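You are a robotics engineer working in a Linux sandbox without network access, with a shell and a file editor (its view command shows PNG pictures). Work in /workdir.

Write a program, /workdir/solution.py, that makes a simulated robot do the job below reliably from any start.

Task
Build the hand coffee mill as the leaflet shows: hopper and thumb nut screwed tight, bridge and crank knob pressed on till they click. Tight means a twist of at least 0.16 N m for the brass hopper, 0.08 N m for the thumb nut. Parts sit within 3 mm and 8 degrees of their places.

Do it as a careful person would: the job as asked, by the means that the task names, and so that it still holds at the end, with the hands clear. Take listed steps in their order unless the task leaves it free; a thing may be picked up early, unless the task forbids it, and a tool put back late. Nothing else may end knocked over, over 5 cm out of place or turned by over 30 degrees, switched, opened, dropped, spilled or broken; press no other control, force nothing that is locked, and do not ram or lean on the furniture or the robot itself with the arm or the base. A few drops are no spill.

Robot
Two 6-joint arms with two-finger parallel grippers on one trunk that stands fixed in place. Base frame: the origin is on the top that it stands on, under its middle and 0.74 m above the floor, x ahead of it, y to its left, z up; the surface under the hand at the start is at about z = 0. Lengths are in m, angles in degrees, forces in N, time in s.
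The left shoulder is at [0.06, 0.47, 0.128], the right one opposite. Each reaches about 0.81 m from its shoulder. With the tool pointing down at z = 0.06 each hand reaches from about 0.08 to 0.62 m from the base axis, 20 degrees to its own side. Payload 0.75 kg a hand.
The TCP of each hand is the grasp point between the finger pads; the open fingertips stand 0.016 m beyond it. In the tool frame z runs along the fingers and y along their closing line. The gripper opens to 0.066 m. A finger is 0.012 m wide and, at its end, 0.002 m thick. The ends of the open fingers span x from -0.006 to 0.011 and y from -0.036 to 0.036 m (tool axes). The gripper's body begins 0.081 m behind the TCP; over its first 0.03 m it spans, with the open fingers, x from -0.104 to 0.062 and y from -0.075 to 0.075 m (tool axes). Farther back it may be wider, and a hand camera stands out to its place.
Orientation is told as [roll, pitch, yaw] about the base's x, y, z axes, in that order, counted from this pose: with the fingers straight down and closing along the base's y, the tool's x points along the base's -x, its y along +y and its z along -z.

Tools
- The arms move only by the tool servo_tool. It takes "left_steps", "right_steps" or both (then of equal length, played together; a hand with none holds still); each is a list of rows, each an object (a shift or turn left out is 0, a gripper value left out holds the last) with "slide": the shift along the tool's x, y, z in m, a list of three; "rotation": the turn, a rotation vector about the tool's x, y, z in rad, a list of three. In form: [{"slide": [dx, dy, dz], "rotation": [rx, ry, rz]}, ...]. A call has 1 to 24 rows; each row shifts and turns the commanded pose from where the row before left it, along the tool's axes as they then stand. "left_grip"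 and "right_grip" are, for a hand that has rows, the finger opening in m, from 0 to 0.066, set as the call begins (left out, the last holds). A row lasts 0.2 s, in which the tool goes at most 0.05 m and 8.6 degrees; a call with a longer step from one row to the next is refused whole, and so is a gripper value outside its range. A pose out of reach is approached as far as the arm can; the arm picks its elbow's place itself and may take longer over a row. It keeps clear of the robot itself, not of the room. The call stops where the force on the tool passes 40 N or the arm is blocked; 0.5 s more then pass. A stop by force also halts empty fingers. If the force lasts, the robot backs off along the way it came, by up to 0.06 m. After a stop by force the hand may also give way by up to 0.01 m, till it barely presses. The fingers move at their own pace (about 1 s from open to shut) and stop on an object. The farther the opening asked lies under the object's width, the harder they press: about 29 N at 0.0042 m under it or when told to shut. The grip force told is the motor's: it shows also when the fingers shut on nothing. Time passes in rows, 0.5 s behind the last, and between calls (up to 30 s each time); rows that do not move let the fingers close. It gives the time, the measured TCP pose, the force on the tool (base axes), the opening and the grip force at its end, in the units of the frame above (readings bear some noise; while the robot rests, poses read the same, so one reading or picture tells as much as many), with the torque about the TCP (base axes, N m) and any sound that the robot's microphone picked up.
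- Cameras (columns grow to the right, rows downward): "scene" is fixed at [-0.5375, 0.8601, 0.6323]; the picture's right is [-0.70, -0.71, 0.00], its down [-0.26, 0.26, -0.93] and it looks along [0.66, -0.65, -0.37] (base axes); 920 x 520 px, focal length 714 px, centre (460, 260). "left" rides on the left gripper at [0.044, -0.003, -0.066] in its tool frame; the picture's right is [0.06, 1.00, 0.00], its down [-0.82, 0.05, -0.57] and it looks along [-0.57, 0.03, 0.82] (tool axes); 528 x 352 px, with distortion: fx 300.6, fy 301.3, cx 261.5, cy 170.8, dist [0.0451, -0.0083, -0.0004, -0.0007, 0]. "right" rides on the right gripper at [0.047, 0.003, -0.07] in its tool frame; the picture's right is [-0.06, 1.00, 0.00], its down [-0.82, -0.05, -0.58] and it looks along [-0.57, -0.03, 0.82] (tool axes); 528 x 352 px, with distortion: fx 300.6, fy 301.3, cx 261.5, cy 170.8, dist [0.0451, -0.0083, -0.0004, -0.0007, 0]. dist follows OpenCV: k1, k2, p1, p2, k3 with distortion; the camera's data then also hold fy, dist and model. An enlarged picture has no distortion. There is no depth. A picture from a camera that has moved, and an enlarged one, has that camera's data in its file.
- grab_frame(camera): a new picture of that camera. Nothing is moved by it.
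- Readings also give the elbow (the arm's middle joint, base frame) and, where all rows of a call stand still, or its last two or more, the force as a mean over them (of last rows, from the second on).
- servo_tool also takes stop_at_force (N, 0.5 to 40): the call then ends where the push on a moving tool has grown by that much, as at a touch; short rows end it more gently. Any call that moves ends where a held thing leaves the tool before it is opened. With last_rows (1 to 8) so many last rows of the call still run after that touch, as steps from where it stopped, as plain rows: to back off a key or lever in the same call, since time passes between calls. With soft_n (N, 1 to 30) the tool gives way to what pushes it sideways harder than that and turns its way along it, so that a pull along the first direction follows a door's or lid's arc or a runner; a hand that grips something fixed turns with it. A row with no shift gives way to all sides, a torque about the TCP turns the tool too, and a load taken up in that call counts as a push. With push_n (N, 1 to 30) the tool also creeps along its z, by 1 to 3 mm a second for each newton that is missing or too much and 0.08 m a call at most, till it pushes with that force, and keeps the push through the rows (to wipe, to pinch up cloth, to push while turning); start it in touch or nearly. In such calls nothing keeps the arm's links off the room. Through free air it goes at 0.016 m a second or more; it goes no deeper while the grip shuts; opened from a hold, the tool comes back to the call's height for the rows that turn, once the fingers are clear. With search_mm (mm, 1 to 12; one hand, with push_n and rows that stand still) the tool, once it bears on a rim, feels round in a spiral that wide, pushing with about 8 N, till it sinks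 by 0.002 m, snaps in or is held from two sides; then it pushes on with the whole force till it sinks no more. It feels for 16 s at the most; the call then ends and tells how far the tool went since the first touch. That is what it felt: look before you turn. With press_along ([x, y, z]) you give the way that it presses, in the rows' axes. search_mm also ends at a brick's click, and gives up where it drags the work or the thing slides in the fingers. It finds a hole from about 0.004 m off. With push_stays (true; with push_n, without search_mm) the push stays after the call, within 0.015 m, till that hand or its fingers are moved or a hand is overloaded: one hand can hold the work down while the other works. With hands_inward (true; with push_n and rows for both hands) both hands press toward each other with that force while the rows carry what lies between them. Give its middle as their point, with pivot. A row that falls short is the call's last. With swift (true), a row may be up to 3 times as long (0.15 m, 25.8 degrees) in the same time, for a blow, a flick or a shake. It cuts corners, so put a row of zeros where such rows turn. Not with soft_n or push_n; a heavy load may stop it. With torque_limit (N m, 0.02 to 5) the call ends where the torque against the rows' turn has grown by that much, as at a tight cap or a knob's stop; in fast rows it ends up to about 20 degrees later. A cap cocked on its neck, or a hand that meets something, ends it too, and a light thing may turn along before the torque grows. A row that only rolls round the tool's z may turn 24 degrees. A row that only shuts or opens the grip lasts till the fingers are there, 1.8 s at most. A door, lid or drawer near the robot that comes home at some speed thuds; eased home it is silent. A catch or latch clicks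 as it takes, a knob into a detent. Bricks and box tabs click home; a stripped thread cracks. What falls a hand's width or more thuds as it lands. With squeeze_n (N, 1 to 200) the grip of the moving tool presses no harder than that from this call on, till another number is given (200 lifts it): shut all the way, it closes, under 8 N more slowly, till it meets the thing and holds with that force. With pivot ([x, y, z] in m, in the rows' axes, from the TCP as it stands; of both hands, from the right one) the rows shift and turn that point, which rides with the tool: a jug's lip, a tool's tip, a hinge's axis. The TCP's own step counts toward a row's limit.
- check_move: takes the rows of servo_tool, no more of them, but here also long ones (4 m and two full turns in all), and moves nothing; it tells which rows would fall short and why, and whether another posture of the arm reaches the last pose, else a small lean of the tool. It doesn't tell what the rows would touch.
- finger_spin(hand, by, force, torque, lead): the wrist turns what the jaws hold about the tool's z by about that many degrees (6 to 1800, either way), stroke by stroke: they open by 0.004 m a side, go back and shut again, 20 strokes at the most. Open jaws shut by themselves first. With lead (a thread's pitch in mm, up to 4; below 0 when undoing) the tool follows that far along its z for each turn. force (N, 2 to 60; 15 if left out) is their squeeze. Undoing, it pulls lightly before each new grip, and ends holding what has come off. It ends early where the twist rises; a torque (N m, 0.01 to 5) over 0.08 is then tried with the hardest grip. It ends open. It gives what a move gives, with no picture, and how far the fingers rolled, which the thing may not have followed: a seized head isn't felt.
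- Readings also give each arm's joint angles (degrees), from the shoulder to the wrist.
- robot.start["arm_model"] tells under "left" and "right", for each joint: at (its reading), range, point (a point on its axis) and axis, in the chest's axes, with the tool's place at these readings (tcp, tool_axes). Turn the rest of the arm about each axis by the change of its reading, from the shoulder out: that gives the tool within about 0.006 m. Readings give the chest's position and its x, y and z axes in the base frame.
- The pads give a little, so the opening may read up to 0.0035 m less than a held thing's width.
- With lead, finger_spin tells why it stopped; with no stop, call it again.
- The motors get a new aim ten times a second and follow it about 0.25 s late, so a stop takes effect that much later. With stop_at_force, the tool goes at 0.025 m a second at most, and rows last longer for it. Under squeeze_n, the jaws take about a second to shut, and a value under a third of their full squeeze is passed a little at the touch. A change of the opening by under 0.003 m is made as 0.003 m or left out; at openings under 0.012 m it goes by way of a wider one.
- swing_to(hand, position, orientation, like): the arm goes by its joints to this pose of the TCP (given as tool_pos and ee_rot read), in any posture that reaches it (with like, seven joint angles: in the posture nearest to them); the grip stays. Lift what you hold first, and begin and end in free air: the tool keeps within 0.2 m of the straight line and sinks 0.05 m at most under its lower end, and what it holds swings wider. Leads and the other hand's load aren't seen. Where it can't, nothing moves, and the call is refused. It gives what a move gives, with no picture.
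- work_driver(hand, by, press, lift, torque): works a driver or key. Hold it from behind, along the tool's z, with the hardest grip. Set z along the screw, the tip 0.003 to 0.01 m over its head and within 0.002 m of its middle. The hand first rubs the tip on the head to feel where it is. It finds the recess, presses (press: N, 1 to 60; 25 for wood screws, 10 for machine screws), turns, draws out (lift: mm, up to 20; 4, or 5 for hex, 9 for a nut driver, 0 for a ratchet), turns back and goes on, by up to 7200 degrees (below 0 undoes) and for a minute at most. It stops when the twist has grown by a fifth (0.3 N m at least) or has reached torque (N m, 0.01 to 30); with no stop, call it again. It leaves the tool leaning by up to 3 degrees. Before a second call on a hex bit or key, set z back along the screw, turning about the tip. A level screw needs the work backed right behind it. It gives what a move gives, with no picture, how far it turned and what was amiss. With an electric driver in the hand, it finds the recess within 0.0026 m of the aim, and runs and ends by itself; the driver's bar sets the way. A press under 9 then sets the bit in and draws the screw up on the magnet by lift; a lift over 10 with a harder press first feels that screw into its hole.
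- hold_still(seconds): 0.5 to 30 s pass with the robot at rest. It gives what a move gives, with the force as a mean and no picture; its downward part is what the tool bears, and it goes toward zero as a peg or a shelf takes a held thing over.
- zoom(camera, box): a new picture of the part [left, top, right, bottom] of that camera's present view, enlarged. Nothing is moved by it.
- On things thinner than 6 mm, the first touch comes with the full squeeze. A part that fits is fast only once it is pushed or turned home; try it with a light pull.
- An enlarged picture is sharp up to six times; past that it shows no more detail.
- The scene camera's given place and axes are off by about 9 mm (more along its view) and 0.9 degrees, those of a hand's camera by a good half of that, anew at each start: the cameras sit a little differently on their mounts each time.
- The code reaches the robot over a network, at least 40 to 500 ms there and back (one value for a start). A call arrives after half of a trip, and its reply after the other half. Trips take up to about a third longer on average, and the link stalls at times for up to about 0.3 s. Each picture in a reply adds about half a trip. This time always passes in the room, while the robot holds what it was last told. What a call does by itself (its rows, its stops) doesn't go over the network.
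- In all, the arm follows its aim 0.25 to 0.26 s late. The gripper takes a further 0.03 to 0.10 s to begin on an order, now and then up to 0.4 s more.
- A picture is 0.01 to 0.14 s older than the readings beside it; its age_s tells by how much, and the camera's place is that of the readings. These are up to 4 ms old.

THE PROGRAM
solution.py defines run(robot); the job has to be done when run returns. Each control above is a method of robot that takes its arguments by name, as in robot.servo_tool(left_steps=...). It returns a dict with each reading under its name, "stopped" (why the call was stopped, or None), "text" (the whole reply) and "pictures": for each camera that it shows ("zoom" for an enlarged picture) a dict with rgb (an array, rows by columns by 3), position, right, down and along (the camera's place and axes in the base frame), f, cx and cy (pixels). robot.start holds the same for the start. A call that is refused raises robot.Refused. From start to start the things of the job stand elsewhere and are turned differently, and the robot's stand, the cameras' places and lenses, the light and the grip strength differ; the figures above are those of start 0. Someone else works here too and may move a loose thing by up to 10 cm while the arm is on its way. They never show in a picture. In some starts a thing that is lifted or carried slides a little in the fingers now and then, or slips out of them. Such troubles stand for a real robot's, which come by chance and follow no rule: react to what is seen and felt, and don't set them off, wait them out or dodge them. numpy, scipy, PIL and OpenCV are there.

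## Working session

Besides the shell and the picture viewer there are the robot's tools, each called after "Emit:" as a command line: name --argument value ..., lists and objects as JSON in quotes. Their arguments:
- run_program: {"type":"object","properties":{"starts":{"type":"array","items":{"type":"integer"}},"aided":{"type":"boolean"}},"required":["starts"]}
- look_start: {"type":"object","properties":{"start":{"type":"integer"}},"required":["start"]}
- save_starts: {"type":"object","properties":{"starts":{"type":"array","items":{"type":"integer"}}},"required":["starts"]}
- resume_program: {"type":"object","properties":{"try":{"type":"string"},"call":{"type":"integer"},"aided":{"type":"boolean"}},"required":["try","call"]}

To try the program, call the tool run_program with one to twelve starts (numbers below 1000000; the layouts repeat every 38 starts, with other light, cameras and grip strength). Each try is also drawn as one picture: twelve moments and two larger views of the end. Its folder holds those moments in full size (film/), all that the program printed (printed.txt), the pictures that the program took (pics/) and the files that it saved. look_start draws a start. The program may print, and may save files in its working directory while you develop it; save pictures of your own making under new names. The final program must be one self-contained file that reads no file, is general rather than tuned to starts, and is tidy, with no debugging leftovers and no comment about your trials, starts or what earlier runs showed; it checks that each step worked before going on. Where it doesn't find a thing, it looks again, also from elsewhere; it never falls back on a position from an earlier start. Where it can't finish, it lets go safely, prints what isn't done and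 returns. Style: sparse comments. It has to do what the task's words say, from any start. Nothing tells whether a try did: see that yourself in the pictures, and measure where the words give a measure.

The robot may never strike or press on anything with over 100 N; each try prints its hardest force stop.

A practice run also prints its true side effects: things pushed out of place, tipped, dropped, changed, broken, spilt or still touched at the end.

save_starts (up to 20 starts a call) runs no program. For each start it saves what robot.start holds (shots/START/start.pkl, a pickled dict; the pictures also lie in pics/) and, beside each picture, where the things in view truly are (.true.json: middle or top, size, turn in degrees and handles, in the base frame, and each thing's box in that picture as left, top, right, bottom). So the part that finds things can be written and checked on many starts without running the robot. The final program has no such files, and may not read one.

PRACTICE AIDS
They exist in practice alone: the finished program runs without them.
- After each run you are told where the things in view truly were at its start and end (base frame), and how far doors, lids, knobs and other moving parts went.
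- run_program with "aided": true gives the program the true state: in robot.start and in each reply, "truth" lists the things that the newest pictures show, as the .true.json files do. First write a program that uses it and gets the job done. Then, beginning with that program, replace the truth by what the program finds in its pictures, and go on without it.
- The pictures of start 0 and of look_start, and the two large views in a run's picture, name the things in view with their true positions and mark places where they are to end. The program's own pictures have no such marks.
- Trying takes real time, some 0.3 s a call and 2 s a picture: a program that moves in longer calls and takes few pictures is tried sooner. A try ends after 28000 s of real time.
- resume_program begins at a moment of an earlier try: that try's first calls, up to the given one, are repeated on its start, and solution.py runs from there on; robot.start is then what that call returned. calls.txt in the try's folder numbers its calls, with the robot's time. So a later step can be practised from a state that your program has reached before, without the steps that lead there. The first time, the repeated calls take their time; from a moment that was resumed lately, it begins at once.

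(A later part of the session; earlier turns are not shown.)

```bash
cd /workdir && cat src/p1_shape.py src/p2_parts.py src/p3_fit.py
```

```text
# ---------------------------------------------------------------- shapes

class Shape:
    """Solids that hide what lies behind them, and the edges that show in a picture. Built in mm."""

    def __init__(self):
        self.points, self.tangents, self.weights = np.zeros((0, 3)), np.zeros((0, 3)), np.zeros(0)
        self.bands, self.walls, self.hulls = np.zeros((0, 6)), [], []
        self.corners = np.zeros((0, 3))

    def _add(self, points, tangents, weight):
        self.points = np.vstack([self.points, points * MM])
        self.tangents = np.vstack([self.tangents, tangents])
        self.weights = np.r_[self.weights, np.full(len(points), weight)]
        return self

    def circle(self, r, z, n=40, at=(0, 0), weight=1.0, arc=(0, 360)):
        a = (arc[0] + (np.arange(n) + 0.5) / n * (arc[1] - arc[0])) * DEG
        ring = np.c_[at[0] + r * np.cos(a), at[1] + r * np.sin(a), np.full(n, z)]
        return self._add(ring, np.c_[-np.sin(a), np.cos(a), np.zeros(n)], weight)

    def line(self, a, b, n=12, weight=1.0):
        a, b = np.array(a, float), np.array(b, float)
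        s = (np.arange(n)[:, None] + 0.5) / n
        return self._add(a + s * (b - a), np.tile(unit(b - a), (n, 1)), weight)

    def loop(self, corners, n=12, weight=1.0):
        for a, b in zip(corners, corners[1:] + corners[:1]):
            self.line(a, b, n, weight)
        return self

    def wall(self, r0, z0, r1, z1, n=8, at=(0, 0), weight=1.0):
        """The two outlines of a round wall, which depend on where it is seen from."""
        self.walls.append((np.array([r0, z0, r1, z1, *at]) * MM, n, weight))
        return self

    def lathe(self, profile, at=(0, 0)):
        p = np.array(profile, float)
        bands = np.c_[p, np.roll(p, -1, 0), np.tile(at, (len(p), 1))]
        self.bands = np.vstack([self.bands, bands[np.maximum(bands[:, 0], bands[:, 2]) > 0] * MM])
        r, a = p[:, 0].max(), np.arange(12) * np.pi / 6
        rims = [np.c_[at[0] + r * np.cos(a), at[1] + r * np.sin(a), np.full(12, z)] for z in (p[:, 1].min(), p[:, 1].max())]
        self.corners = np.vstack([self.corners, np.vstack(rims) * MM])
        return self

    def hull(self, corners):
        corners = np.array(corners, float) * MM
        self.hulls.append(np.unique(ConvexHull(corners).equations.round(9), axis=0))
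        self.corners = np.vstack([self.corners, corners])
        return self

    def block(self, xs, ys, zs):
        return self.hull([(x, y, z) for x in xs for y in ys for z in zs])

    def turned(self, profile, unseen=(), walls=(), at=(0, 0)):
        """A round solid with a circle at each corner of its profile."""
        for k, (r, z) in enumerate(profile):
            if r > 0 and k not in unseen:
                self.circle(r, z, int(np.clip(3 * r, 14, 48)), at)
        for k in walls:
            self.wall(*profile[k], *profile[k + 1], int(np.clip(0.7 * abs(profile[k + 1][1] - profile[k][1]), 4, 16)), at)
        return self.lathe(profile, at)

    def bare(self):
        edges = copy(self)
        edges.hulls = []
        return edges

    def edges(self, eye):
        points, tangents, weights = [self.points], [self.tangents], [self.weights]
        for (r0, z0, r1, z1, x, y), n, weight in self.walls:
            e = eye - (x, y, 0)
            cosine = (r0 + (r1 - r0) * (e[2] - z0) / (z1 - z0)) / (np.hypot(e[0], e[1]) + 1e-9)
            for side in (-1, 1):
                out = level(heading(e) + side * np.arccos(np.clip(cosine, -1, 1)))
                a, b = out * (r0 + 2e-5) + (x, y, z0), out * (r1 + 2e-5) + (x, y, z1)
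                points.append(a + (np.arange(n)[:, None] + 0.5) / n * (b - a))
                tangents.append(np.tile(unit(b - a), (n, 1)))
                weights.append(np.full(n, weight if abs(cosine) < 0.98 else 0.0))
        return np.vstack(points), np.vstack(tangents), np.concatenate(weights)

    def hides(self, points, eye, skin=0.5 * MM):
        """Which of the points cannot be seen from the eye."""
        rays = eye - points
        reach = np.linalg.norm(rays, axis=1)
        rays = rays / reach[:, None]
        hidden = np.zeros(len(points), bool)
        with np.errstate(divide='ignore', invalid='ignore'):
            for planes in self.hulls:
                rate = rays @ planes[:, :3].T
                t = -(points @ planes[:, :3].T + planes[:, 3]) / np.where(abs(rate) < 1e-9, 1e-9, rate)
                first = np.maximum(np.where(rate < 0, t, -1).max(1), 0)
                hidden |= np.minimum(np.where(rate >= 0, t, 9).min(1), reach) - first > skin
            if len(self.bands):
                r0, z0, r1, z1, x, y = self.bands.T
                px, py, pz = points[:, :1] - x, points[:, 1:2] - y, points[:, 2:] - z0
                dx, dy, dz = rays[:, :1], rays[:, 1:2], rays[:, 2:]
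                flat = abs(z1 - z0) < 1e-7
                t = -pz / dz
                r = np.hypot(px + t * dx, py + t * dy)
                hit = flat & (t > skin) & (t < reach[:, None]) & ((r - r0) * (r - r1) < 0)
                slope = (r1 - r0) / np.where(flat, 1, z1 - z0)
                rim = r0 + slope * pz
                a = dx * dx + dy * dy - (slope * dz) ** 2
                b = px * dx + py * dy - rim * slope * dz
                root = np.sqrt(b * b - a * (px * px + py * py - rim * rim))
                for t in ((-b + root) / a, (-b - root) / a):
                    z = pz + t * dz
                    hit |= ~flat & (t > skin) & (t < reach[:, None]) & (z * (z - z1 + z0) < 0)
                hidden |= hit.any(1)
        return hidden


class Group:
    """Several shapes, each at its pose, taken as one."""

    def __init__(self, members):
        self.members = [(shape, T, inv(T)) for shape, T in members]
        self.corners = np.vstack([apply(T, shape.corners) for shape, T in members])

    def edges(self, eye):
        each = [(T, *shape.edges(apply(back, eye))) for shape, T, back in self.members]
        return [np.concatenate(same) for same in zip(*[(apply(T, p), t @ T[:3, :3].T, w) for T, p, t, w in each])]

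    def hides(self, points, eye):
        hidden = np.zeros(len(points), bool)
        for shape, _, back in self.members:
            hidden[~hidden] = shape.hides(apply(back, points[~hidden]), apply(back, eye))
        return hidden


# ---------------------------------------------------------------- the kit (mm, each part standing on z = 0)

def oblong(x, y, z):
    return [(-x, -y, z), (x, -y, z), (x, y, z), (-x, y, z)]


def hexagon(across, z):
    return [tuple(level((k + 0.5) * np.pi / 3) * across / np.sqrt(3) + z * EZ) for k in range(6)]


def case_shape(front=True):
    s = Shape()
    s.block((-61.5, 61.5), (-61.5, 61.5), (2, 14.2)).loop(oblong(61.5, 61.5, 14.3), 10).loop(oblong(61.5, 61.5, 2), 10, 0.6)
    s.block((-56, 56), (-56, 56), (56, 76)).loop(oblong(56, 56, 76), 16).loop(oblong(56, 56, 56), 10, 0.6)
    for x, y, _ in oblong(1, 1, 0):
        s.line((56 * x, 56 * y, 56), (56 * x, 56 * y, 76), 4).line((52 * x, 52 * y, 14), (52 * x, 52 * y, 56), 6)
    a, b, c, d = oblong(52, 52, 14.3)
    s.line(b, c, 10).line(c, d, 10).line(d, a, 10)
    if front:
        s.block((-52, -28.6), (-52, 52), (14, 56)).block((28.6, 52), (-52, 52), (14, 56)).block((-29, 29), (40, 52), (14, 56))
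        for x in (-1, 1):
            s.line((52 * x, -52, 14.3), (28.6 * x, -52, 14.3), 4).line((28.6 * x, -52, 14), (28.6 * x, -52, 56), 8)
    else:
        s.block((-52, 52), (-52, 52), (14, 56)).line(a, b, 10)
    collar = [(34, 76.05), (34, 80), (26.5, 80), (26.5, 90), (24.4, 90), (23.5, 89), (23.5, 80), (12.2, 80), (11.3, 79.1), (11.3, 76.05)]
    return s.turned(collar, (5, 8), (2,)).circle(4.25, 76.05, 14)


def drawer_shape():
    s, w, l, h, t = Shape(), 27.6, 45, 39.7, 3.1
    s.block((-w, t - w), (-l, l), (0, h)).block((w - t, w), (-l, l), (0, h)).block((-w, w), (-l, l), (0, 2))
    s.block((-w, w), (-l, t - l), (0, h)).block((-w, w), (l - t, l), (0, h))
    s.loop(oblong(w, l, h), 14).loop(oblong(w, l, 0), 14).loop(oblong(w - t, l - t, h), 14).loop(oblong(w - t, l - t, 2), 10, 0.5)
    for x, y, _ in oblong(w, l, 0):
        s.line((x, y, 0), (x, y, h), 8)
    rims = [[(8 * np.cos(a), y, 20 + 8 * np.sin(a)) for a in np.arange(12) * np.pi / 6] for y in (-64, -54)]
    return s.hull(rims[0] + rims[1]).loop(rims[0], 2).loop(rims[1], 2).line(rims[0][0], rims[1][0], 6).line(rims[0][6], rims[1][6], 6)


def spindle_shape():
    profile = [(0, 0), (3, 0), (4, 1), (4, 24.5), (7, 24.5), (7, 26.7), (4, 26.7), (4, 68), (4, 110.7), (3.4, 110.8),
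               (3.4, 118.8), (2.95, 118.9), (2.95, 127.4), (1.9, 129), (0, 129)]
    s = Shape().turned(profile, (7, 9, 10, 11, 12), (2, 4, 6, 7, 11, 12))
    return s.wall(3.8, 111, 3.8, 118, 5, weight=0.5)


def crank_shape():
    s = Shape().lathe([(3.7, 0), (10, 0), (10, 8), (3.7, 8)]).wall(10, 0, 10, 8, 5).loop(hexagon(7.2, 8), 3)
    s.block((9, 85), (-5.2, 5.2), (0.2, 6.8))
    for z in (0, 8):
        s.circle(10, z, 32, arc=(32, 328))
    for z in (0.2, 6.8):
        s.line((11, -5.2, z), (85, -5.2, z), 16).line((11, 5.2, z), (85, 5.2, z), 16).line((85, -5.2, z), (85, 5.2, z), 4)
    return s.turned([(0, 6.8), (4, 6.8), (4, 25), (2.8, 26), (0, 26)], (2,), (1,), (78, 0))


def bridge_shape():
    s = Shape().turned([(25.7, 0), (25.7, 6), (30, 6), (30, 14), (22, 14), (22, 0)], (1,), (0, 2))
    return s.turned([(14.6, 3), (14.6, 14), (12.1, 14), (11.3, 13.2), (11.3, 10), (4.7, 10), (4.7, 3)], (3, 6))


def board_shape():
    return Shape().block((-140, 140), (-130, 130), (0, 9)).loop(oblong(140, 130, 9), 40)


def leaflet_shape():
    s = Shape().block((0, 300), (-210, 210), (-3, 0)).line((0, -210, 0), (0, 210, 0), 60)
    return s.line((0, -210, 0), (80, -210, 0)).line((0, 210, 0), (80, 210, 0))


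class Kind:
    """A part: its outline, its paint, its grips and its bulk as rounded boxes (middle, half sizes, corner radius).

    A grip is (x, y, width, height of the fingertips, top of the gripped face, direction of the hand or None for any).
    The paint is a test of colour: weights for the logarithms of red, green and blue, and the least sum.
    """

    def __init__(self, name, shape, paint=None, grips=(), bulk=None):
        self.name, self.shape, self.paint, self.grips = name, shape, paint, grips
        low, high = shape.corners.min(0), shape.corners.max(0)
        self.middle, self.size, self.height, self.radius = (low + high) / 2, norm(high - low), high[2], -low[0]
        self.round = not shape.hulls
        r, h = self.radius / MM, self.height / MM / 2
        self.bulk = np.array(bulk or [(0, 0, h, r, r, h, r)], float) * MM


def round_part(profile, unseen=(), walls=(0,)):
    return Shape().turned(profile, unseen, walls)


def across(width, top, *tips):
    return [(0, 0, width, tip, top, None) for tip in tips]


RED, BLUE, BRASS = (1, -2, 1, 0.15), (-1, 0, 1, 0.15), (-1, 2, -1, 0.25)
WOOD, STEEL, DARK, LIGHT = (1, 0, -1, 0.35), (-1, 0, 1, -0.4), (0, -1, 0, -4.7), (0, 1, 0, 5.1)
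PLAIN_CASE = case_shape(False)
JAMBS = Shape().line((-28.4, -52, 16), (-28.4, -52, 50), 16).line((28.4, -52, 16), (28.4, -52, 50), 16)
CASE = Kind('case', case_shape(), None, across(53, 90, 81.5),
            [(0, 0, 7, 61.5, 61.5, 7, 0), (0, 0, 45, 56, 56, 31, 0), (0, 0, 83, 26.5, 26.5, 7, 26.5)])
DRAWER = Kind('drawer', drawer_shape(), WOOD, [(0, y, 56, 20, 40, way) for y in (-28, -18) for way in (90, -90)],
              [(0, 0, 20, 28, 45, 20, 0), (0, -55, 20, 8, 10, 8, 0)])
BEARING = Kind('bearing', round_part([(4.9, 0), (11, 0), (11, 8), (4.9, 8), (4.3, 7.4), (4.3, 0.6)], (4, 5), (1,))
               .circle(9.2, 8, 28).circle(6.05, 8, 20).circle(9.2, 0, 28).circle(6.05, 0, 20), RED, across(22, 8, 3.3))
SPINDLE = Kind('spindle', spindle_shape(), STEEL, across(8, 110, 38, 55), [(0, 0, 64.5, 4, 4, 64.5, 4)])
CONE = Kind('cone burr', round_part([(14, 0), (14, 9), (12.1, 9), (8, 20), (4.3, 20), (4.3, 0)], (2,), (0, 2)),
            STEEL, across(28, 9, 2.5))
RING = Kind('ring burr', round_part([(23, 0), (23, 26), (20, 26), (15, 0)]), BLUE, across(46, 26, 16))
HOPPER = Kind('hopper', round_part([(30, 0), (30, 62), (27, 62), (27, 32.5), (19.3, 21), (26.6, 20), (26.6, 0)], (5,)),
              BRASS, across(60, 62, 28, 38))
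BRIDGE = Kind('bridge', bridge_shape(), DARK, across(60, 14, 7.5))
LID = Kind('lid', round_part([(30, 0), (30, 9), (28, 11), (4.5, 11), (4.5, 5.6), (26, 5.6), (26, 0)], (5,)),
           WOOD, across(60, 9, 2.5))
SPACER = Kind('spacer', round_part([(5.15, 0), (9, 0), (9, 8), (5.15, 8), (4.35, 7.2), (4.35, 0.8)], (4, 5), (1,)),
              LIGHT, across(18, 8, 2))
CRANK = Kind('crank', crank_shape(), DARK,
             [(x, 0, 10.4, 1.8, 6.8, way) for x in (20, 35) for way in (0, 180)] + [(78, 0, 8, 11, 25, way) for way in (90, -90)],
             [(0, 0, 4, 10, 10, 4, 10), (47, 0, 3.5, 38, 5.2, 3.5, 0), (78, 0, 13, 4, 4, 13, 4)])
NUT = Kind('thumb nut', round_part([(4, 0), (11.75, 0), (11.75, 14.6), (0, 15), (0, 8), (3, 8)], (5,), (1,)),
           BRASS, across(24, 14.6, 4))
KNOB = Kind('crank knob', round_part([(5, 0), (13.9, 0), (13.9, 25), (11.9, 30), (0, 32), (0, 20), (4, 20)], (2, 6), (1, 2)),
            DARK, across(28, 25, 10))

SLAB, RAILS = (0, 0, 4.5, 140, 130, 4.5, 0), [(0, y, 12.5, 20, 3, 3.5, 0) for y in (30, 90)]
BURR_BOARD = Kind('burr board', board_shape(), bulk=[SLAB])
HOLDER = Kind('holder', Shape().lathe([(0, 0), (10.5, 0), (10.5, 25), (0, 25)]))
HOLDER_PLACE = pose((0.085, 0.085, 0.01))
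CRANK_BOARD = Kind('crank board', board_shape(), bulk=[SLAB, *RAILS])
LEAFLET = Kind('leaflet', leaflet_shape(), bulk=[(150, 0, -50, 150, 210, 50, 0)])
LEAFLET_SLOPE = pose((0, 0, 3 * MM), -EY * 62 * DEG)

# ---------------------------------------------------------------- fitting a shape to pictures

SLIDE = 24


class View:
    """An undistorted picture, the camera's pose and what of the robot stands in the way."""

    def __init__(self, picture):
        self.rgb = picture['rgb']
        self.f, self.centre = picture['f'], np.array([picture['cx'], picture['cy']]) - 0.5
        self.size = np.array(self.rgb.shape[1::-1])
        self.told = pose(picture['position'], squared_up(np.c_[picture['right'], picture['down'], picture['along']]))
        self.camera, self.blockers, self.grains = self.told, [], {}
        self.tone = cv2.GaussianBlur(self.rgb.astype(np.float32), (0, 0), 0.7) + 25

    @property
    def eye(self):
        return self.camera[:3, 3]

    def local(self, points):
        return (np.asarray(points) - self.eye) @ self.camera[:3, :3]

    def pixels(self, points):
        points = self.local(points)
        return points[..., :2] / np.maximum(points[..., 2:], 1e-3) * self.f + self.centre

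    def rays(self, pixels):
        xy = (np.asarray(pixels, float) - self.centre) / self.f
        return unit(np.concatenate([xy, np.ones_like(xy[..., :1])], -1) @ self.camera[:3, :3].T)

    def at_height(self, pixels, z):
        rays = self.rays(pixels)
        return self.eye + rays * ((z - self.eye[2]) / np.minimum(rays[..., 2:], -0.02))

    def inside(self, pixels, margin=2):
        return ((pixels > margin) & (pixels < self.size - 1 - margin)).all(-1)

    def steps(self, pixels, normals, reach):
        """The change in tone along each normal from -reach to reach pixels, and the tone there."""
        along = np.arange(-reach - 1, reach + 2, dtype=np.float32)[None, :, None]
        line = pixels[:, None].astype(np.float32) + along * normals[:, None].astype(np.float32)
        aside = (normals[:, None, ::-1] * (1, -1)).astype(np.float32)
        tone = sum(cv2.remap(self.tone, line + k * aside, None, cv2.INTER_LINEAR, borderMode=cv2.BORDER_REPLICATE)
                   for k in (-2.5, -1.25, 0, 1.25, 2.5)) / 5
        change = (tone[:, 2:] - tone[:, :-2]) / 2
        grey = change.mean(2, keepdims=True)
        return np.sqrt(grey[..., 0] ** 2 + 2 * ((change - grey) ** 2).mean(2)), tone[:, 1:-1].mean(2)

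    def grain(self, pitch):
        """The direction of the edges, doubled and weighed by how clear they are, in cells of so many pixels."""
        if pitch not in self.grains:
            soft = np.log(cv2.GaussianBlur(self.tone, (0, 0), 0.35 * pitch))
            small = cv2.resize(soft, None, fx=1 / pitch, fy=1 / pitch, interpolation=cv2.INTER_AREA)
            gx, gy = (cv2.Sobel(small, cv2.CV_32F, *d, ksize=3, scale=0.125) for d in ((1, 0), (0, 1)))
            xx, xy, yy = (gx * gx).mean(2), (gx * gy).mean(2), (gy * gy).mean(2)
            size = np.sqrt(xx + yy)
            worth = clarity(0.7 * size) * size / np.maximum(cv2.dilate(size, np.ones((3, 3))), 1e-6) / (xx + yy + 1e-9)
            self.grains[pitch] = [np.pad(a * worth, SLIDE + 2) for a in (xx - yy, 2 * xy)]
        return self.grains[pitch]


def outline(view, shape, T, blockers=()):
    """The visible edge points of a shape: places, pixels, normals in the picture, weights and indices."""
    eye = apply(inv(T), view.eye)
    local, tangents, weights = shape.edges(eye)
    points = apply(T, local)
    pixels = view.pixels(points)
    keep = np.flatnonzero((weights > 0) & (view.local(points)[:, 2] > 0.01) & view.inside(pixels, 3))
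    keep = keep[~shape.hides(local[keep], eye)]
    for other, where in [*view.blockers, *blockers]:
        back = inv(where)
        keep = keep[~other.hides(apply(back, points[keep]), apply(back, view.eye))]
    points, pixels = points[keep], pixels[keep]
    way = unit(view.pixels(points + 1e-4 * tangents[keep] @ T[:3, :3].T) - pixels)
    return points, pixels, way[:, ::-1] * (1, -1), weights[keep], keep


def clarity(strength):
    return strength ** 2 / (strength ** 2 + 0.022 ** 2)


def nearest_edges(view, pixels, normals, spread):
    """For each point the likeliest edge along its normal: its distance in pixels and how much it counts."""
    reach = int(np.clip(2.5 * spread, 3, 60))
    s, tone = view.steps(pixels, normals, reach)
    peak = (s[:, 1:-1] >= s[:, :-2]) & (s[:, 1:-1] > s[:, 2:])
    mid = (s / tone)[:, 1:-1]
    away = np.arange(1 - reach, reach)
    worth = peak * clarity(mid) * (mid / (mid.max(1, keepdims=True) + 1e-9)) ** 0.3 * np.exp(-0.5 * (away / spread) ** 2)
    rows, best = np.arange(len(s)), worth.argmax(1)
    a, b, c = s[rows, best], s[rows, best + 1], s[rows, best + 2]
    return away[best] + np.clip(0.5 * (a - c) / (a - 2 * b + c - 1e-9), -0.5, 0.5), (clarity(mid) * peak)[rows, best]


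def pixel_rates(view, points, normals, origin):
    """How far each point moves along its normal for a shift of the shape and a turn about its origin."""
    local = view.local(points)
    shift = view.f / local[:, 2:] * np.c_[normals, -(normals * local[:, :2]).sum(1) / local[:, 2]] @ view.camera[:3, :3].T
    return np.c_[shift, np.cross(points - origin, shift)]


def stiffness(shift, turn):
    return np.diag(1 / np.r_[np.broadcast_to(shift, 3), np.broadcast_to(turn, 3)] ** 2)


class Fit:
    def __init__(self, T, score, count, firmness):
        self.T, self.score, self.count, self.firmness = T, score, count, firmness


def refine(views, shape, T, prior, blockers=(), spreads=(6, 4, 3, 2, 1.5, 1.2), around=None):
    """Moves the pose till the shape's edges lie on the pictures' edges; the prior ties it to where it is expected."""
    around = T if around is None else around
    score, count, H = 0.0, 0, np.zeros((6, 6))
    for spread in spreads:
        rates, misses, counts, weights = [], [], [], []
        for view in views:
            points, pixels, normals, weight, _ = outline(view, shape, T, blockers)
            if len(points):
                miss, clear = nearest_edges(view, pixels, normals, spread)
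                rates.append(pixel_rates(view, points, normals, T[:3, 3]))
                misses.append(miss)
                counts.append(clear * weight)
                weights.append(weight)
        if not rates:
            return Fit(T, 0.0, 0, H)
        J, miss, worth = np.vstack(rates), np.concatenate(misses), np.concatenate(counts)
        pull, step = gap_to(T, around), np.zeros(6)
        for _ in range(4):
            w = worth / (1 + ((miss - J @ step) / (0.6 * spread)) ** 2) ** 2 / (0.7 + 0.5 * spread) ** 2
            H = (J.T * w) @ J
            step = np.linalg.solve(H + prior, J.T @ (w * miss) + prior @ pull)
        T = nudged(T, step)
        count = len(miss)
        score = float(worth @ np.exp(-0.5 * (miss - J @ step) ** 2) / np.concatenate(weights).sum())
    return Fit(T, score, count, H)


def slide_search(view, shape, T, reach, blockers=(), keep=3, same_height=False, finest=1.5):
    """The poses, shifted across the picture by up to so many pixels, at which most edges are met."""
    points, pixels, normals, weights, _ = outline(view, shape, T, blockers)
    if len(pixels) < 12:
        return []
    pitch = max(finest, np.ceil(2 * reach / SLIDE) / 2)
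    radius = max(int(reach / pitch), 1)
    u, v = (np.round((pixels + 0.5) / pitch - 0.5).astype(int) + SLIDE + 2 - radius).T
    cos2, sin2 = (sliding_window_view(a, (2 * radius + 1,) * 2)[v, u] for a in view.grain(pitch))
    nx, ny = normals.T.astype(np.float32)[..., None, None]
    total = np.tensordot(weights.astype(np.float32), np.maximum(cos2 * (nx * nx - ny * ny) + sin2 * (2 * nx * ny), 0) ** 2, 1)
    away = np.arange(-radius, radius + 1)
    total = cv2.GaussianBlur(total, (0, 0), 0.6) * (1 - 0.1 * (away ** 2 + away[:, None] ** 2) / radius ** 2)
    rows, cols = np.nonzero(total >= cv2.dilate(total, np.ones((5, 5))))
    anchor, found = points.mean(0), []
    for k in np.argsort(-total[rows, cols])[:keep]:
        pixel = view.pixels(anchor) + pitch * np.array([away[cols[k]], away[rows[k]]])
        there = view.at_height(pixel, anchor[2]) if same_height else view.eye + view.rays(pixel) * norm(anchor - view.eye)
        found.append((float(total[rows[k], cols[k]] / weights.sum()), shifted(T, there - anchor)))
    return found


def match(view, shape, T, prior, reach, blockers=(), depths=None):
    """The best fit within reach of the expected pose: at its height, or else at these shares of its distance."""
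    ray = apply(T, shape.corners.mean(0)) - view.eye
    pixels = min(reach * view.f / norm(ray), 170)
    starts = [T] + [start for depth in depths or (1,)
                    for _, start in slide_search(view, shape, shifted(T, (depth - 1) * ray), pixels, blockers, 2, not depths)]
    fits = [refine([view], shape, start, prior, blockers, (10, 8, 6, 4, 3, 2, 1.5, 1.2)[0 if depths else 2:]) for start in starts]
    return max(fits, key=lambda fit: fit.score * min(fit.count, 40))
```

```bash
cd /workdir && cat src/p5_calib.py src/p6_room.py src/p6a_find.py
```

```text
# ---------------------------------------------------------------- learning the arms' errors

def skew(v):
    return np.array([[0, -v[2], v[1]], [v[2], 0, -v[0]], [-v[1], v[0], 0]])


class Calibration:
    """Joint, bending and camera errors of both arms, fitted to sightings of the case and of the fingertips."""

    def __init__(self, arms):
        self.arms, self.sightings, self.tips, self.stands, self.misfit = arms, [], {}, [], 0.0

    @property
    def case(self):
        x, y, yaw = self.stands[-1]
        return pose((x, y, 0), EZ * yaw)

    def new_stand(self, T):
        self.stands.append(np.array([T[0, 3], T[1, 3], heading(T[:3, 0])]))

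    def add(self, view, fit):
        """A sighting that cannot be squared with the others means that the case has been moved."""
        before, stands, errors = self.misfit, list(self.stands), [arm.errors for arm in self.arms]
        self.sightings.append([view.arm, view.q, *self.in_camera(view, fit, 0.35 * MM, 0.15 * DEG), len(stands) - 1])
        self.solve()
        say('  misfit', round(self.misfit - before))  #D
        if self.misfit - before > 120:
            self.stands, self.sightings[-1][-1] = stands, len(stands)
            for arm, old in zip(self.arms, errors):
                arm.errors = old
            self.new_stand(fit.T)
            self.solve()

    def add_tips(self, view, fit):
        self.tips[view.arm] = self.in_camera(view, fit, 0.15 * MM, 0.15 * DEG)
        self.solve()

    @staticmethod
    def in_camera(view, fit, shift, turn):
        axes = np.kron(np.eye(2), view.camera[:3, :3])
        doubt = np.linalg.inv(axes.T @ fit.firmness @ axes + stiffness(0.02, 0.2)) + np.linalg.inv(stiffness(shift, turn))
        return inv(view.camera) @ fit.T, np.linalg.inv(doubt)

    def solve(self):
        for _ in range(4):
            n = 32 + 3 * len(self.stands)
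            H, g = np.eye(n) * 1e-2, np.zeros(n)
            self.misfit = sum(norm(arm.errors / ERROR_SIZES) ** 2 for arm in self.arms)
            for k, arm in enumerate(self.arms):
                own = np.arange(16 * k, 16 * k + 16)
                H[own, own] += ERROR_SIZES ** -2
                g[own] -= arm.errors / ERROR_SIZES ** 2
                if arm in self.tips:
                    seen, firmness = self.tips[arm]
                    J = np.block([[np.eye(3), -skew(seen[:3, 3])], [np.zeros((3, 3)), np.eye(3)]])
                    miss = gap_to(seen, inv(arm.mount))
                    H[np.ix_(own[6:12], own[6:12])] += J.T @ firmness @ J
                    g[own[6:12]] += J.T @ firmness @ miss
                    self.misfit += miss @ firmness @ miss
            for arm, q, seen, firmness, stand in self.sightings:
                tool, rates, _ = arm.chain(q + arm.bend(q))
                camera = tool @ arm.mount
                back, where = camera[:3, :3].T, camera @ seen
                rates[:3] += np.cross(rates[3:].T, where[:3, 3] - tool[:3, 3]).T
                J, k = np.zeros((6, n)), 16 * self.arms.index(arm)
                J[:, k:k + 6] = np.vstack([back @ rates[:3], back @ rates[3:]])
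                J[:, k + 6:k + 12] = np.block([[np.eye(3), -skew(seen[:3, 3])], [np.zeros((3, 3)), np.eye(3)]])
                J[:, k + 12:k + 16] = J[:, k + 1:k + 5] * arm.load(q)[1:5]
                J[:3, 32 + 3 * stand:34 + 3 * stand], J[3:, 34 + 3 * stand] = -back[:, :2], -back[:, 2]
                x, y, yaw = self.stands[stand]
                miss = gap_to(seen, inv(camera) @ pose((x, y, 0), EZ * yaw))
                miss[3:] -= back[:, 2] * np.round(miss[3:] @ back[:, 2] / (np.pi / 2)) * np.pi / 2
                H += J.T @ firmness @ J
                g += J.T @ firmness @ miss
                self.misfit += miss @ firmness @ miss
            step = np.linalg.solve(H, g)
            for k, arm in enumerate(self.arms):
                arm.errors = arm.errors + step[16 * k:16 * k + 16]
            self.stands = list(np.array(self.stands).reshape(-1, 3) + step[32:].reshape(-1, 3))



# ---------------------------------------------------------------- keeping clear

FINGER = np.array([(16, -1.5, 9.5, 0, 2.5), (-10, -10.5, 14, 0, 14), (-40, -21, 20, 5, 28), (-81, -21, 20, 5, 42)], float)
HAND_BODY = ([(x, y, -96, 15) for x in (-20, 0, 20) for y in range(-60, 61, 20)] + [(47, 0, -76, 16), (47, 0, -96, 16)]
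             + [(x, y, -97, 16) for x in (-42, -66, -90) for y in (-20, 0, 20)]
             + [(0, y, -130, 40) for y in (-25, 25)] + [(-70, 0, -130, 40), (0, 0, -170, 42), (0, 0, -205, 42)])


@lru_cache(64)
def hand_balls(gap_mm):
    balls = list(HAND_BODY)
    for z in (16, 11, 5, -2, -10, -20, -30, -42, -56, -70):
        x0, x1, y0, y1 = (np.interp(-z, -FINGER[:, 0], FINGER[:, k]) for k in range(1, 5))
        balls += [(x, s * (gap_mm / 2 + y), z, 0) for x in np.linspace(x0, x1, 4) for y in (y0, y1) for s in (-1, 1)]
    return np.array(balls) * MM


@lru_cache(64)
def finger_shape(gap_mm):
    shape = Shape()
    for side in (-1, 1):
        def at(x, y, z):
            return x, side * (gap_mm / 2 + y), z
        a, b, b2, c, d = at(-0.94, -0.15, 15.65), at(8.92, 0, 15.9), at(8.92, 1.55, 15.9), at(-10.24, 2.46, -10), at(13.9, 13.57, -10)
        shape.line(a, c, 16).line(a, b, 10).line(b, b2, 1).line(b2, d, 16)
        shape.hull([at(x, y, 16.2) for x in (-1.2, 9.2) for y in (-0.2, 2)]
                   + [at(x, y, z) for z, x0, x1, y0, y1 in FINGER[1:3] for x in (x0, x1) for y in (y0, y1)])
    return shape


class Thing:
    def __init__(self, kind, T):
        self.kind, self.T = kind, T

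    @property
    def middle(self):
        return apply(self.T, self.kind.middle)

    @property
    def solids(self):
        return [(self.T, bulk) for bulk in self.kind.bulk]


def box(middle, half, corner=0.0):
    return np.eye(4), np.r_[middle, half, corner]


class Space:
    """Rounded boxes, and how near balls come to them."""

    def __init__(self, solids):
        backs = np.array([inv(T @ pose(box[:3])) for T, box in solids])
        self.turns, self.shifts = backs[:, :3, :3].transpose(0, 2, 1), backs[:, None, :3, 3]
        boxes = np.array([box for _, box in solids])[:, None]
        self.core, self.corner = boxes[..., 3:6] - boxes[..., 6:] * (1, 1, 0), boxes[..., 6]

    def distances(self, points):
        x, y, z = np.moveaxis(abs(points @ self.turns + self.shifts) - self.core, 2, 0)
        side = np.hypot(np.maximum(x, 0), np.maximum(y, 0)) + np.minimum(np.maximum(x, y), 0) - self.corner
        return (np.hypot(np.maximum(side, 0), np.maximum(z, 0)) + np.minimum(np.maximum(side, z), 0)).min(0)

    def clearance(self, balls):
        return float((self.distances(balls[:, :3]) - balls[:, 3]).min())


def placed(T, balls):
    return np.c_[apply(T, balls[:, :3]), balls[:, 3]]


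def arm_balls(arm, q, gap=None, held=None):
    """Balls round the fingers, the hand, the forearm and what is held."""
    tool, _, pivots = arm.chain(q + arm.bend(q))
    forearm = pivots[2] + np.linspace(0, 0.8, 5)[:, None] * (pivots[4] - pivots[2])
    balls = [placed(tool, hand_balls(round((arm.gap if gap is None else gap) / MM))), np.c_[forearm, (0.055, 0.045, 0.04, 0.04, 0.04)]]
    if held is not None:
        corners = apply(tool @ held.T, held.kind.shape.corners)
        balls.append(np.c_[corners, np.zeros(len(corners))])
    return np.vstack(balls)


def tucked(arm, q, floor, outer):
    """The posture with the hand raised to a height and the wrist drawn into easy reach."""
    T = arm.tool(q)
    wrist = T[:3, 3] - 0.2 * T[:3, 2] - arm.shoulder
    rise = max(floor - T[2, 3], 0)
    out = np.hypot(wrist[0], wrist[1])
    limit = np.sqrt(max(0.57 ** 2 - (wrist[2] + rise) ** 2, 0.04))
    return arm.solve(shifted(T, np.r_[wrist[:2] * (np.clip(out, 0.3, min(outer, limit)) / out - 1), rise]), q)


def sweep(arm, a, b):
    A, B = arm.tool(a), arm.tool(b)
    rows = max(norm(B[:3, 3] - A[:3, 3]) / 0.036, abs(b - a).max() / (7 * DEG), norm(gap_to(A, B)[3:]) / (7 * DEG), 0.01)
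    return [a + s * (b - a) for s in arm.timing(rows)]


def route(arm, space, goal, gap=None, margin=0.02):
    """Motor angles, one set a row, that lead to the goal clear of everything; or None."""
    ends = [(arm.tool(q)[:3, 3], space.clearance(arm_balls(arm, q, gap, arm.held)) - 2 * MM) for q in (arm.q, goal)]

    def clear(q):
        tip = arm.tool(q)[:3, 3]
        need = min(margin, *(room + 0.15 * norm(tip - end) for end, room in ends))
        return space.clearance(arm_balls(arm, q, gap, arm.held)) > need

    def detours():
        yield []
        for floor in (0.08, 0.12, 0.16, 0.2, 0.24, 0.29):
            for outer in (0.6, 0.45, 0.35):
                first, last = tucked(arm, arm.q, floor, outer), tucked(arm, goal, floor, outer)
                yield from ([first], [last], [first, last])
        chance = np.random.default_rng(0)
        for _ in range(150):
            yield [tucked(arm, q + chance.normal(0, 0.2, 6), chance.uniform(0.05, 0.3), 0.6) for q in (arm.q, goal)]

    for vias in detours():
        if all(arm.room(q) > 0 for q in vias):
            stops = [arm.q] + vias + [goal]
            path = [q for a, b in zip(stops, stops[1:]) for q in sweep(arm, a, b)]
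            if all(clear(q) for q in path[2::4] + path):
                return path
    return None


# ---------------------------------------------------------------- finding things on the table

FLAT = stiffness((0.02, 0.02, 1.5 * MM), (0.5 * DEG, 0.5 * DEG, 10 * DEG))
FREE = stiffness(0.01, 10 * DEG)
WIDE = (10, 8, 6, 4, 3, 2, 1.5, 1.2)
ROLLS = (0, 25, -25, 50, 90, -90, 180)


def unhidden(view, points, blockers=()):
    seen = view.inside(view.pixels(points)) & (view.local(points)[:, 2] > 0.01)
    for shape, where in [*view.blockers, *blockers]:
        back = inv(where)
        seen[seen] = ~shape.hides(apply(back, points[seen]), apply(back, view.eye))
    return seen


def tones(view, points):
    u, v = np.clip(view.pixels(points).round().astype(int), 0, view.size - 1).T
    return view.tone[v, u]


def brightness(view, points):
    return np.log(tones(view, points) - 20).mean(1)


def like_turn(T, near):
    """Of the case's four like turns, the one nearest to another pose."""
    off = heading(T[:3, 0]) - heading(near[:3, 0])
    return T @ pose(turn=EZ * (wrap(off, np.pi / 2) - off))


def find_case(view, around, reach):
    found, steps = [], np.arange(-reach, reach + 0.01, 0.06)
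    for x, y, yaw in product(steps, steps, np.arange(0, 90, 15) * DEG):
        T = pose(around * (1, 1, 0) + (x, y, 0), EZ * yaw)
        if view.inside(view.pixels(apply(T, CASE.middle))):
            found += slide_search(view, PLAIN_CASE, T, 0.04 * view.f / norm(T[:3, 3] - view.eye), keep=1, same_height=True, finest=3.0)
    found.sort(key=lambda item: -item[0])
    fits = [refine([view], PLAIN_CASE, T, stiffness(0.03, 10 * DEG), (), (10, 8) + WIDE) for _, T in found[:6]]
    return max(fits, key=lambda fit: fit.score * min(fit.count, 150), default=Fit(np.eye(4), 0, 0, None))


def opening_marks(view, T):
    """How much the front of a case that stands so looks like the drawer's opening; nothing if it is not in view."""
    eye = apply(inv(T), view.eye)
    way = unit(eye - (0, -0.052, 0.03))
    faces = [np.array(list(product(xs, [-52], range(20, 42, 3)))) * MM for xs in ((-45, -40, -35, 35, 40, 45), range(-22, 23, 4))]
    pillars, gap = (apply(T, p[unhidden(view, apply(T, p)) & ~PLAIN_CASE.hides(p, eye)]) for p in faces)
    _, pixels, normals, _, _ = outline(view, JAMBS, T, [(PLAIN_CASE, T)])
    if way[1] > -0.4 or abs(way[0]) > 0.75 or min(len(pillars), len(gap), len(pixels)) < 9:
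        return []
    miss, clear = nearest_edges(view, pixels, normals, 1.5)
    darker = np.median(brightness(view, pillars)) - np.median(brightness(view, gap))
    return [darker + 0.5 * np.mean(clear * np.exp(-0.5 * (miss / 1.3) ** 2))]


def find_front(sights, T):
    """By what angle the case's pose must be turned for its front to be the side with the opening."""
    def marks(turn):
        turned = T @ pose(turn=EZ * turn)
        seen = [mark for view, fit in sights for mark in opening_marks(view, like_turn(fit.T, turned))]
        say('  face', round(turn / DEG), np.array(seen))  #D
        return np.median(seen) if seen else 0.48 - 0.02 * turned[0, 1]
    return max(np.arange(4) * np.pi / 2, key=marks)


def find_patch(views, rim, inward, xs, ys):
    """Where a flat outline is greyer inside than the wood round it: the contrast and the pose."""
    grid = np.dstack(np.meshgrid(*[np.arange(-150, 150) * 5 * MM] * 2, [0], indexing='ij')).reshape(-1, 3)
    total, count = np.zeros(len(grid)), np.zeros(len(grid))
    for view in views:
        seen = unhidden(view, grid)
        tone = tones(view, grid[seen])
        total[seen] += np.log(tone[:, 2] / tone[:, 0])
        count[seen] += 1
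    grey = np.where(count > 0, total / np.maximum(count, 1), np.nan).reshape(300, 300)
    middles = np.array(list(product(np.arange(*xs, 4 * MM), np.arange(*ys, 4 * MM))))
    found = []
    for yaw in np.arange(-24, 25, 2) * DEG:
        turn = rot(EZ * yaw)[:2, :2].T
        a, b = (np.round((middles[:, None] + (rim + k * inward) @ turn) / (5 * MM)).astype(int) + 150 for k in (6 * MM, -6 * MM))
        contrast = np.nan_to_num(np.clip(grey[a[..., 0], a[..., 1]] - grey[b[..., 0], b[..., 1]], -0.25, 0.25)).mean(1)
        found.append((contrast.max(), pose((*middles[contrast.argmax()], 0), EZ * yaw)))
    return max(found, key=lambda item: item[0])


def find_board(views, kind, side):
    shape = kind.shape
    inward = np.cross(EZ, shape.tangents)[::2, :2]
    contrast, T = find_patch(views, shape.points[::2, :2], inward, (0.24, 0.48), sorted((0.17 * side, 0.4 * side)))
    return Thing(kind, refine(views, shape, T, FLAT, (), WIDE).T) if contrast > 0.08 else None


def find_leaflet(views, beyond):
    foot = np.c_[np.zeros(40), np.linspace(-0.2, 0.2, 40)]
    contrast, T = find_patch(views, foot, EX[:2], (beyond, 0.62), (-0.28, -0.279))
    return Thing(LEAFLET, T @ LEAFLET_SLOPE) if contrast > 0.05 else None


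def spots(view):
    """Places on the table round which edges run in more than one direction."""
    cos2, sin2 = (a[SLIDE + 2:-SLIDE - 2, SLIDE + 2:-SLIDE - 2] for a in view.grain(2))
    size = np.hypot(cos2, sin2)
    cos2, sin2, size = (cv2.GaussianBlur(a * size ** 6, (0, 0), 6) for a in (cos2, sin2, size))
    busy = size - np.hypot(cos2, sin2)
    rows, cols = np.nonzero((busy >= cv2.dilate(busy, np.ones((21, 21)))) & (busy > 0.025))
    return view.at_height(2 * np.c_[cols, rows] + 0.5, 0.012)


def stances(kind, rolls):
    """The ways a part may stand, lean or lie, with its middle over the origin."""
    for roll in rolls:
        if kind.round and roll < 0:
            continue
        step = 360 if kind.round and roll % 180 == 0 else 30 if kind.size < 0.095 else 8
        for yaw in range(0, 360, step):
            turn = rot(EZ * yaw * DEG) @ rot(EX * roll * DEG)
            yield pose((0, 0, 0.006 - ((kind.shape.corners - kind.middle) @ turn[2]).min()), turn) @ pose(-kind.middle)


def likeness(view, kind, T):
    """Whether the part's colour shows inside its outline, times the share of it that is in view."""
    points = apply(T, kind.shape.points[::3])
    middle = points.mean(0)
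    tone = np.log(tones(view, np.vstack([middle + (points - middle) * k for k in (0.92, 0.72)])))
    share = np.mean(tone @ kind.paint[:3] > kind.paint[3])
    return unhidden(view, points).mean() * min(0.55 + 2.5 * share, 1)


def evidence(view, shape, T, blockers=()):
    """How well clear edges bear out the outline on all its sides."""
    _, pixels, normals, weights, _ = outline(view, shape, T, blockers)
    if len(pixels) < 12:
        return 0.0
    miss, clear = nearest_edges(view, pixels, normals, 1.5)
    hits = clear ** 3 * np.exp(-0.5 * (miss / 1.3) ** 2)
    x, y = (pixels - pixels.mean(0)).T
    sides = ((np.arctan2(y, x) + np.pi) / (np.pi / 4)).astype(int)
    shares = [np.average(hits[sides == side], weights=weights[sides == side]) for side in set(sides)]
    return float(np.exp(np.log(np.add(shares, 0.03)).mean()))


def hole_down(view, T):
    """The nut's pose with its hole at the foot, and whether an end of it is in view."""
    way = unit(apply(inv(T), view.eye) - NUT.middle)[2]
    ring = np.array([level(a) for a in np.arange(24) * np.pi / 12])
    inner, outer = (brightness(view, apply(T, np.vstack([ring * r * MM for r in radii]) + EZ * NUT.height * (way > 0)))
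                    for radii in ((1, 2, 3), (6.5, 8, 9.5)))
    darker = np.percentile(outer, 30) - np.percentile(inner, 15)
    say('  nut end', round(way, 2), round(darker, 2))  #D
    if abs(way) > 0.35 and (darker > 0.3) == (way > 0):
        T = T @ pose(EZ * NUT.height, EX * np.pi)
    return T, abs(way) > 0.35


def tidied(kind, T):
    """The same pose, with a tilt too small to measure left out and a round part's y axis level."""
    if kind in (BEARING, SPACER) and T[2, 2] < 0:
        T = T @ pose(EZ * kind.height, EX * np.pi)
    tilt, middle = tilt_of(T), apply(T, kind.middle)
    if tilt * kind.size < 3 * MM:
        turn = rot(EZ * heading(T[:3, 0]))
    else:
        turn = rot(EZ * heading(T[:3, 2])) @ rot(EY * tilt) if kind.round else T[:3, :3]
    return pose(middle, turn) @ pose(-kind.middle)


def best_fits(kind, searches, rolls, blockers, keep=8):
    """The likeliest poses of a part round the given (view, place, reach), each with its rating."""
    found = []
    for view, place, reach in searches:
        pixels = reach * view.f / norm(place - view.eye)
        found += [(score, view, there) for T in stances(kind, rolls)
                  for score, there in slide_search(view, kind.shape, shifted(T, place), pixels, keep=1, same_height=True)]
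    found = sorted(found, key=lambda item: -item[0])[:40 * keep]
    found.sort(key=lambda item: -item[0] * likeness(item[1], kind, item[2]))
    rated, tried = [], []
    for _, view, T in found:
        middle = apply(T, kind.middle)
        if len(tried) < keep * min(len(searches), 3) and sum(norm(middle - other) < 0.03 for other in tried) < keep:
            tried.append(middle)
            T = refine([view], kind.shape, T, FREE, blockers, WIDE).T
            rated.append((evidence(view, kind.shape, T, blockers) * likeness(view, kind, T), T))
    return sorted(rated, key=lambda item: -item[0])


def find_part(views, kind, rolls, space):
    """Searches the busy spots that no other thing explains."""
    reach, searches = min(0.45 * kind.size, 0.045) + 0.008, []
    for view in views:
        places, done = spots(view), []
        for place in places[unhidden(view, places)]:
            sight = place + np.arange(0, 0.4, 0.015)[:, None] * (view.eye - place)
            if space.distances(sight).min() > 4 * MM and all(norm(place - other) > 0.5 * reach for other in done):
                done.append(place)
                searches.append((view, place * (1, 1, 0), reach))
    return best_fits(kind, searches, rolls, ())
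```

```bash
cd /workdir && cat dev/h.py dev/build.py dev/o.sh dev/notes.py; ls runs | tail -5; ls runs/040_start14 | head -50
```

```text
import pickle,glob,time,traceback,builtins
U=np.r_[[MM]*3,[DEG]*3]
_out=None; _robot=None
def fmt(a):
    if isinstance(a,(float,np.floating)): return f'{a:.3f}' if abs(a)<0.25 and a else f'{a:.2f}' if abs(a)<3 else f'{a:.1f}'
    if isinstance(a,np.ndarray): return '['+' '.join(f'{x:.1f}' if abs(a).max()>1.3 else f'{x:.2f}' for x in a.ravel())+']' if a.size else '[]'
    if isinstance(a,tuple): return '('+' '.join(map(fmt,a))+')'
    return str(a)
def say(*a):
    global _out
    _out=_out or open('out.txt','w'); _out.write(' '.join(map(fmt,a))+'\n'); _out.flush()
def print(*a):
    say('!!',_robot.n,*a); builtins.print(*a)
def note(name,view,fit,was=None,tag='see'):
    _robot.note(view=(name,fit.T,view.camera),q=view.q,side=view.arm.side,gap=view.arm.gap,tool=view.tool,tag=tag,was=was,score=fit.score,held=view.arm.held and (view.arm.held.kind.name,view.arm.held.T))
    say(f' {tag}#{_robot.n}',name,round(fit.score,2),fit.count or '',gap_to(was,fit.T)/U if was is not None else '')
KINDS_BY={k.name:k for k in list(globals().values()) if isinstance(k,Kind)}
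class Pk(pickle.Pickler):
    def persistent_id(s,o):
        if isinstance(o,Kind): return ('kind',o.name)
        if isinstance(o,Log): return ('robot',)
        if isinstance(o,type) and globals().get(o.__name__) is o and o.__module__==__name__: return ('class',o.__name__)
def restore(robot,path):
    class Up(pickle.Unpickler):
        def persistent_load(s,p): return KINDS_BY[p[1]] if p[0]=='kind' else robot if p[0]=='robot' else globals()[p[1]]
    b,n=Up(open(path,'rb')).load(); robot.n=n
    return b
def tell():
    if 'truth' not in _robot.start: return
    seen=[t for t in truth(_robot.r.grab_frame(camera='scene'))]; _robot.n+=1
    c=[t for t in seen if t['name']=='mill case']
    if c: say('TRUE',' | '.join(f"{t['name'].split()[-1]} {fmt(np.round((np.array(t['centre'])-(c[0]['centre'] if t is not c[0] else 0))[:2]*1000))} y{t['yaw']:.0f} t{t['tilt']} z{t['foot_top_z'][0]*1000:.0f}..{t['foot_top_z'][1]*1000:.0f}" for t in seen if norm((np.array(t['centre'])-c[0]['centre'])[:2])<0.1))
def run(robot):
    global _robot
    _robot=robot=Log(robot); t0=time.time()
    mill=restore(robot,f'/workdir/runs/{RESUME[0]}/ck_{RESUME[1]}.pkl') if RESUME else Mill(robot)
    troubles=(Trouble,robot.Refused); steps=mill.steps()
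    for number,(name,step) in enumerate(steps):
        if RESUME and number<RESUME[1]: continue
        if number>LAST: break
        Pk(open(f'ck_{number}.pkl','wb')).dump((mill,robot.n)); say('=====',number,name,'call',robot.n,'t',round(time.time()-t0))
        try: ok=mill.attempt(step,troubles)
        except Exception: say(traceback.format_exc()); raise
        if number>1: tell()
        if not ok:
            print('Not done from',name); mill.attempt(mill.clear_hands,troubles); return
    print('The mill is built.' if LAST>15 else 'stopped as asked',robot.n,round(time.time()-t0))
"""build.py final | build.py [LAST step] [run folder, first step]"""
import glob,sys
src=''.join(open(f).read() for f in sorted(glob.glob('/workdir/src/p*.py')))
a=sys.argv[1:]
if a==['final']: src=''.join(l for l in src.splitlines(True) if not l.rstrip().endswith('#D'))
else:
    src+='\n\nimport sys; sys.path.insert(0,"/workdir/dev")\nfrom x0 import Log,truth\nLAST=%s; RESUME=%r\n'%(a[0] if a else 99,(a[1],int(a[2])) if len(a)>2 else None)+open('/workdir/dev/h.py').read()
    if len(a)>2: print([l for l in open(f'/workdir/runs/{a[1]}/out.txt') if l.startswith(f'===== {a[2]} ')])
open('/workdir/solution.py','w').write(src.rstrip()+'\n')
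compile(src,'solution.py','exec')
#!/bin/bash
# o.sh RUNFOLDER FROMSTEP TOSTEP [grep -v pattern]
awk -v a=$2 -v b=$3 '/^=====/{s=$2} s>=a&&s<=b' /workdir/runs/$1/out.txt | grep -v "${4:-^$}" | awk '{ if ($0 ~ /^ / || $0 ~ /^(at grip|gap|over|gate|down|push|pressed|drawer|slide)/) printf " |%s", $0; else printf "\n%s", $0 } END {print ""}' | sed 's/  */ /g; s/-0\.0\([] ]\)/0\1/g' | cut -c1-${W:-900}
from vz import *
def noted(run):
    L=load(run); out=[]; last=None
    for n,name,kw,d in L:
        if name=='zoom': last=(n,d['pictures']['zoom'])
        if name=='note' and 'view' in kw:
            v=mkview(last[1]); k,T,cam=kw['view']; v.camera=cam; out.append((last[0],k,T,v))
    return out
KB={k.name:k for k in globals().values() if isinstance(k,Kind)}
if __name__=='__main__':
    import argparse
    a=argparse.ArgumentParser(); a.add_argument('run',type=int); a.add_argument('-n',type=int,nargs='*'); a.add_argument('-k',nargs='*'); a.add_argument('-g',type=float,default=1.6); a.add_argument('-c',type=int,default=3); a.add_argument('-s',type=float,default=1); a.add_argument('-x',action='store_true'); a=a.parse_args()
    ims=[]
    for n,k,T,v in noted(a.run):
        if a.n and n not in a.n or a.k and k not in a.k: continue
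        im=draw(v,[] if a.x else [(KB[k].shape,T)],s=a.s,gain=a.g); cv2.putText(im,f'{n} {k}',(3,13),0,0.45,(0,255,255),1); ims.append(im)
    mont(ims,cols=a.c,w=int(528*a.s)); print(len(ims))
039_start5
039_start6
039_start9
040_start14
040_start2
calls.txt
ck_0.pkl
ck_1.pkl
ck_10.pkl
ck_2.pkl
ck_3.pkl
ck_4.pkl
ck_5.pkl
ck_6.pkl
ck_7.pkl
ck_8.pkl
ck_9.pkl
film
film.png
log.pkl
out.txt
pics
printed.txt
solution.py
```

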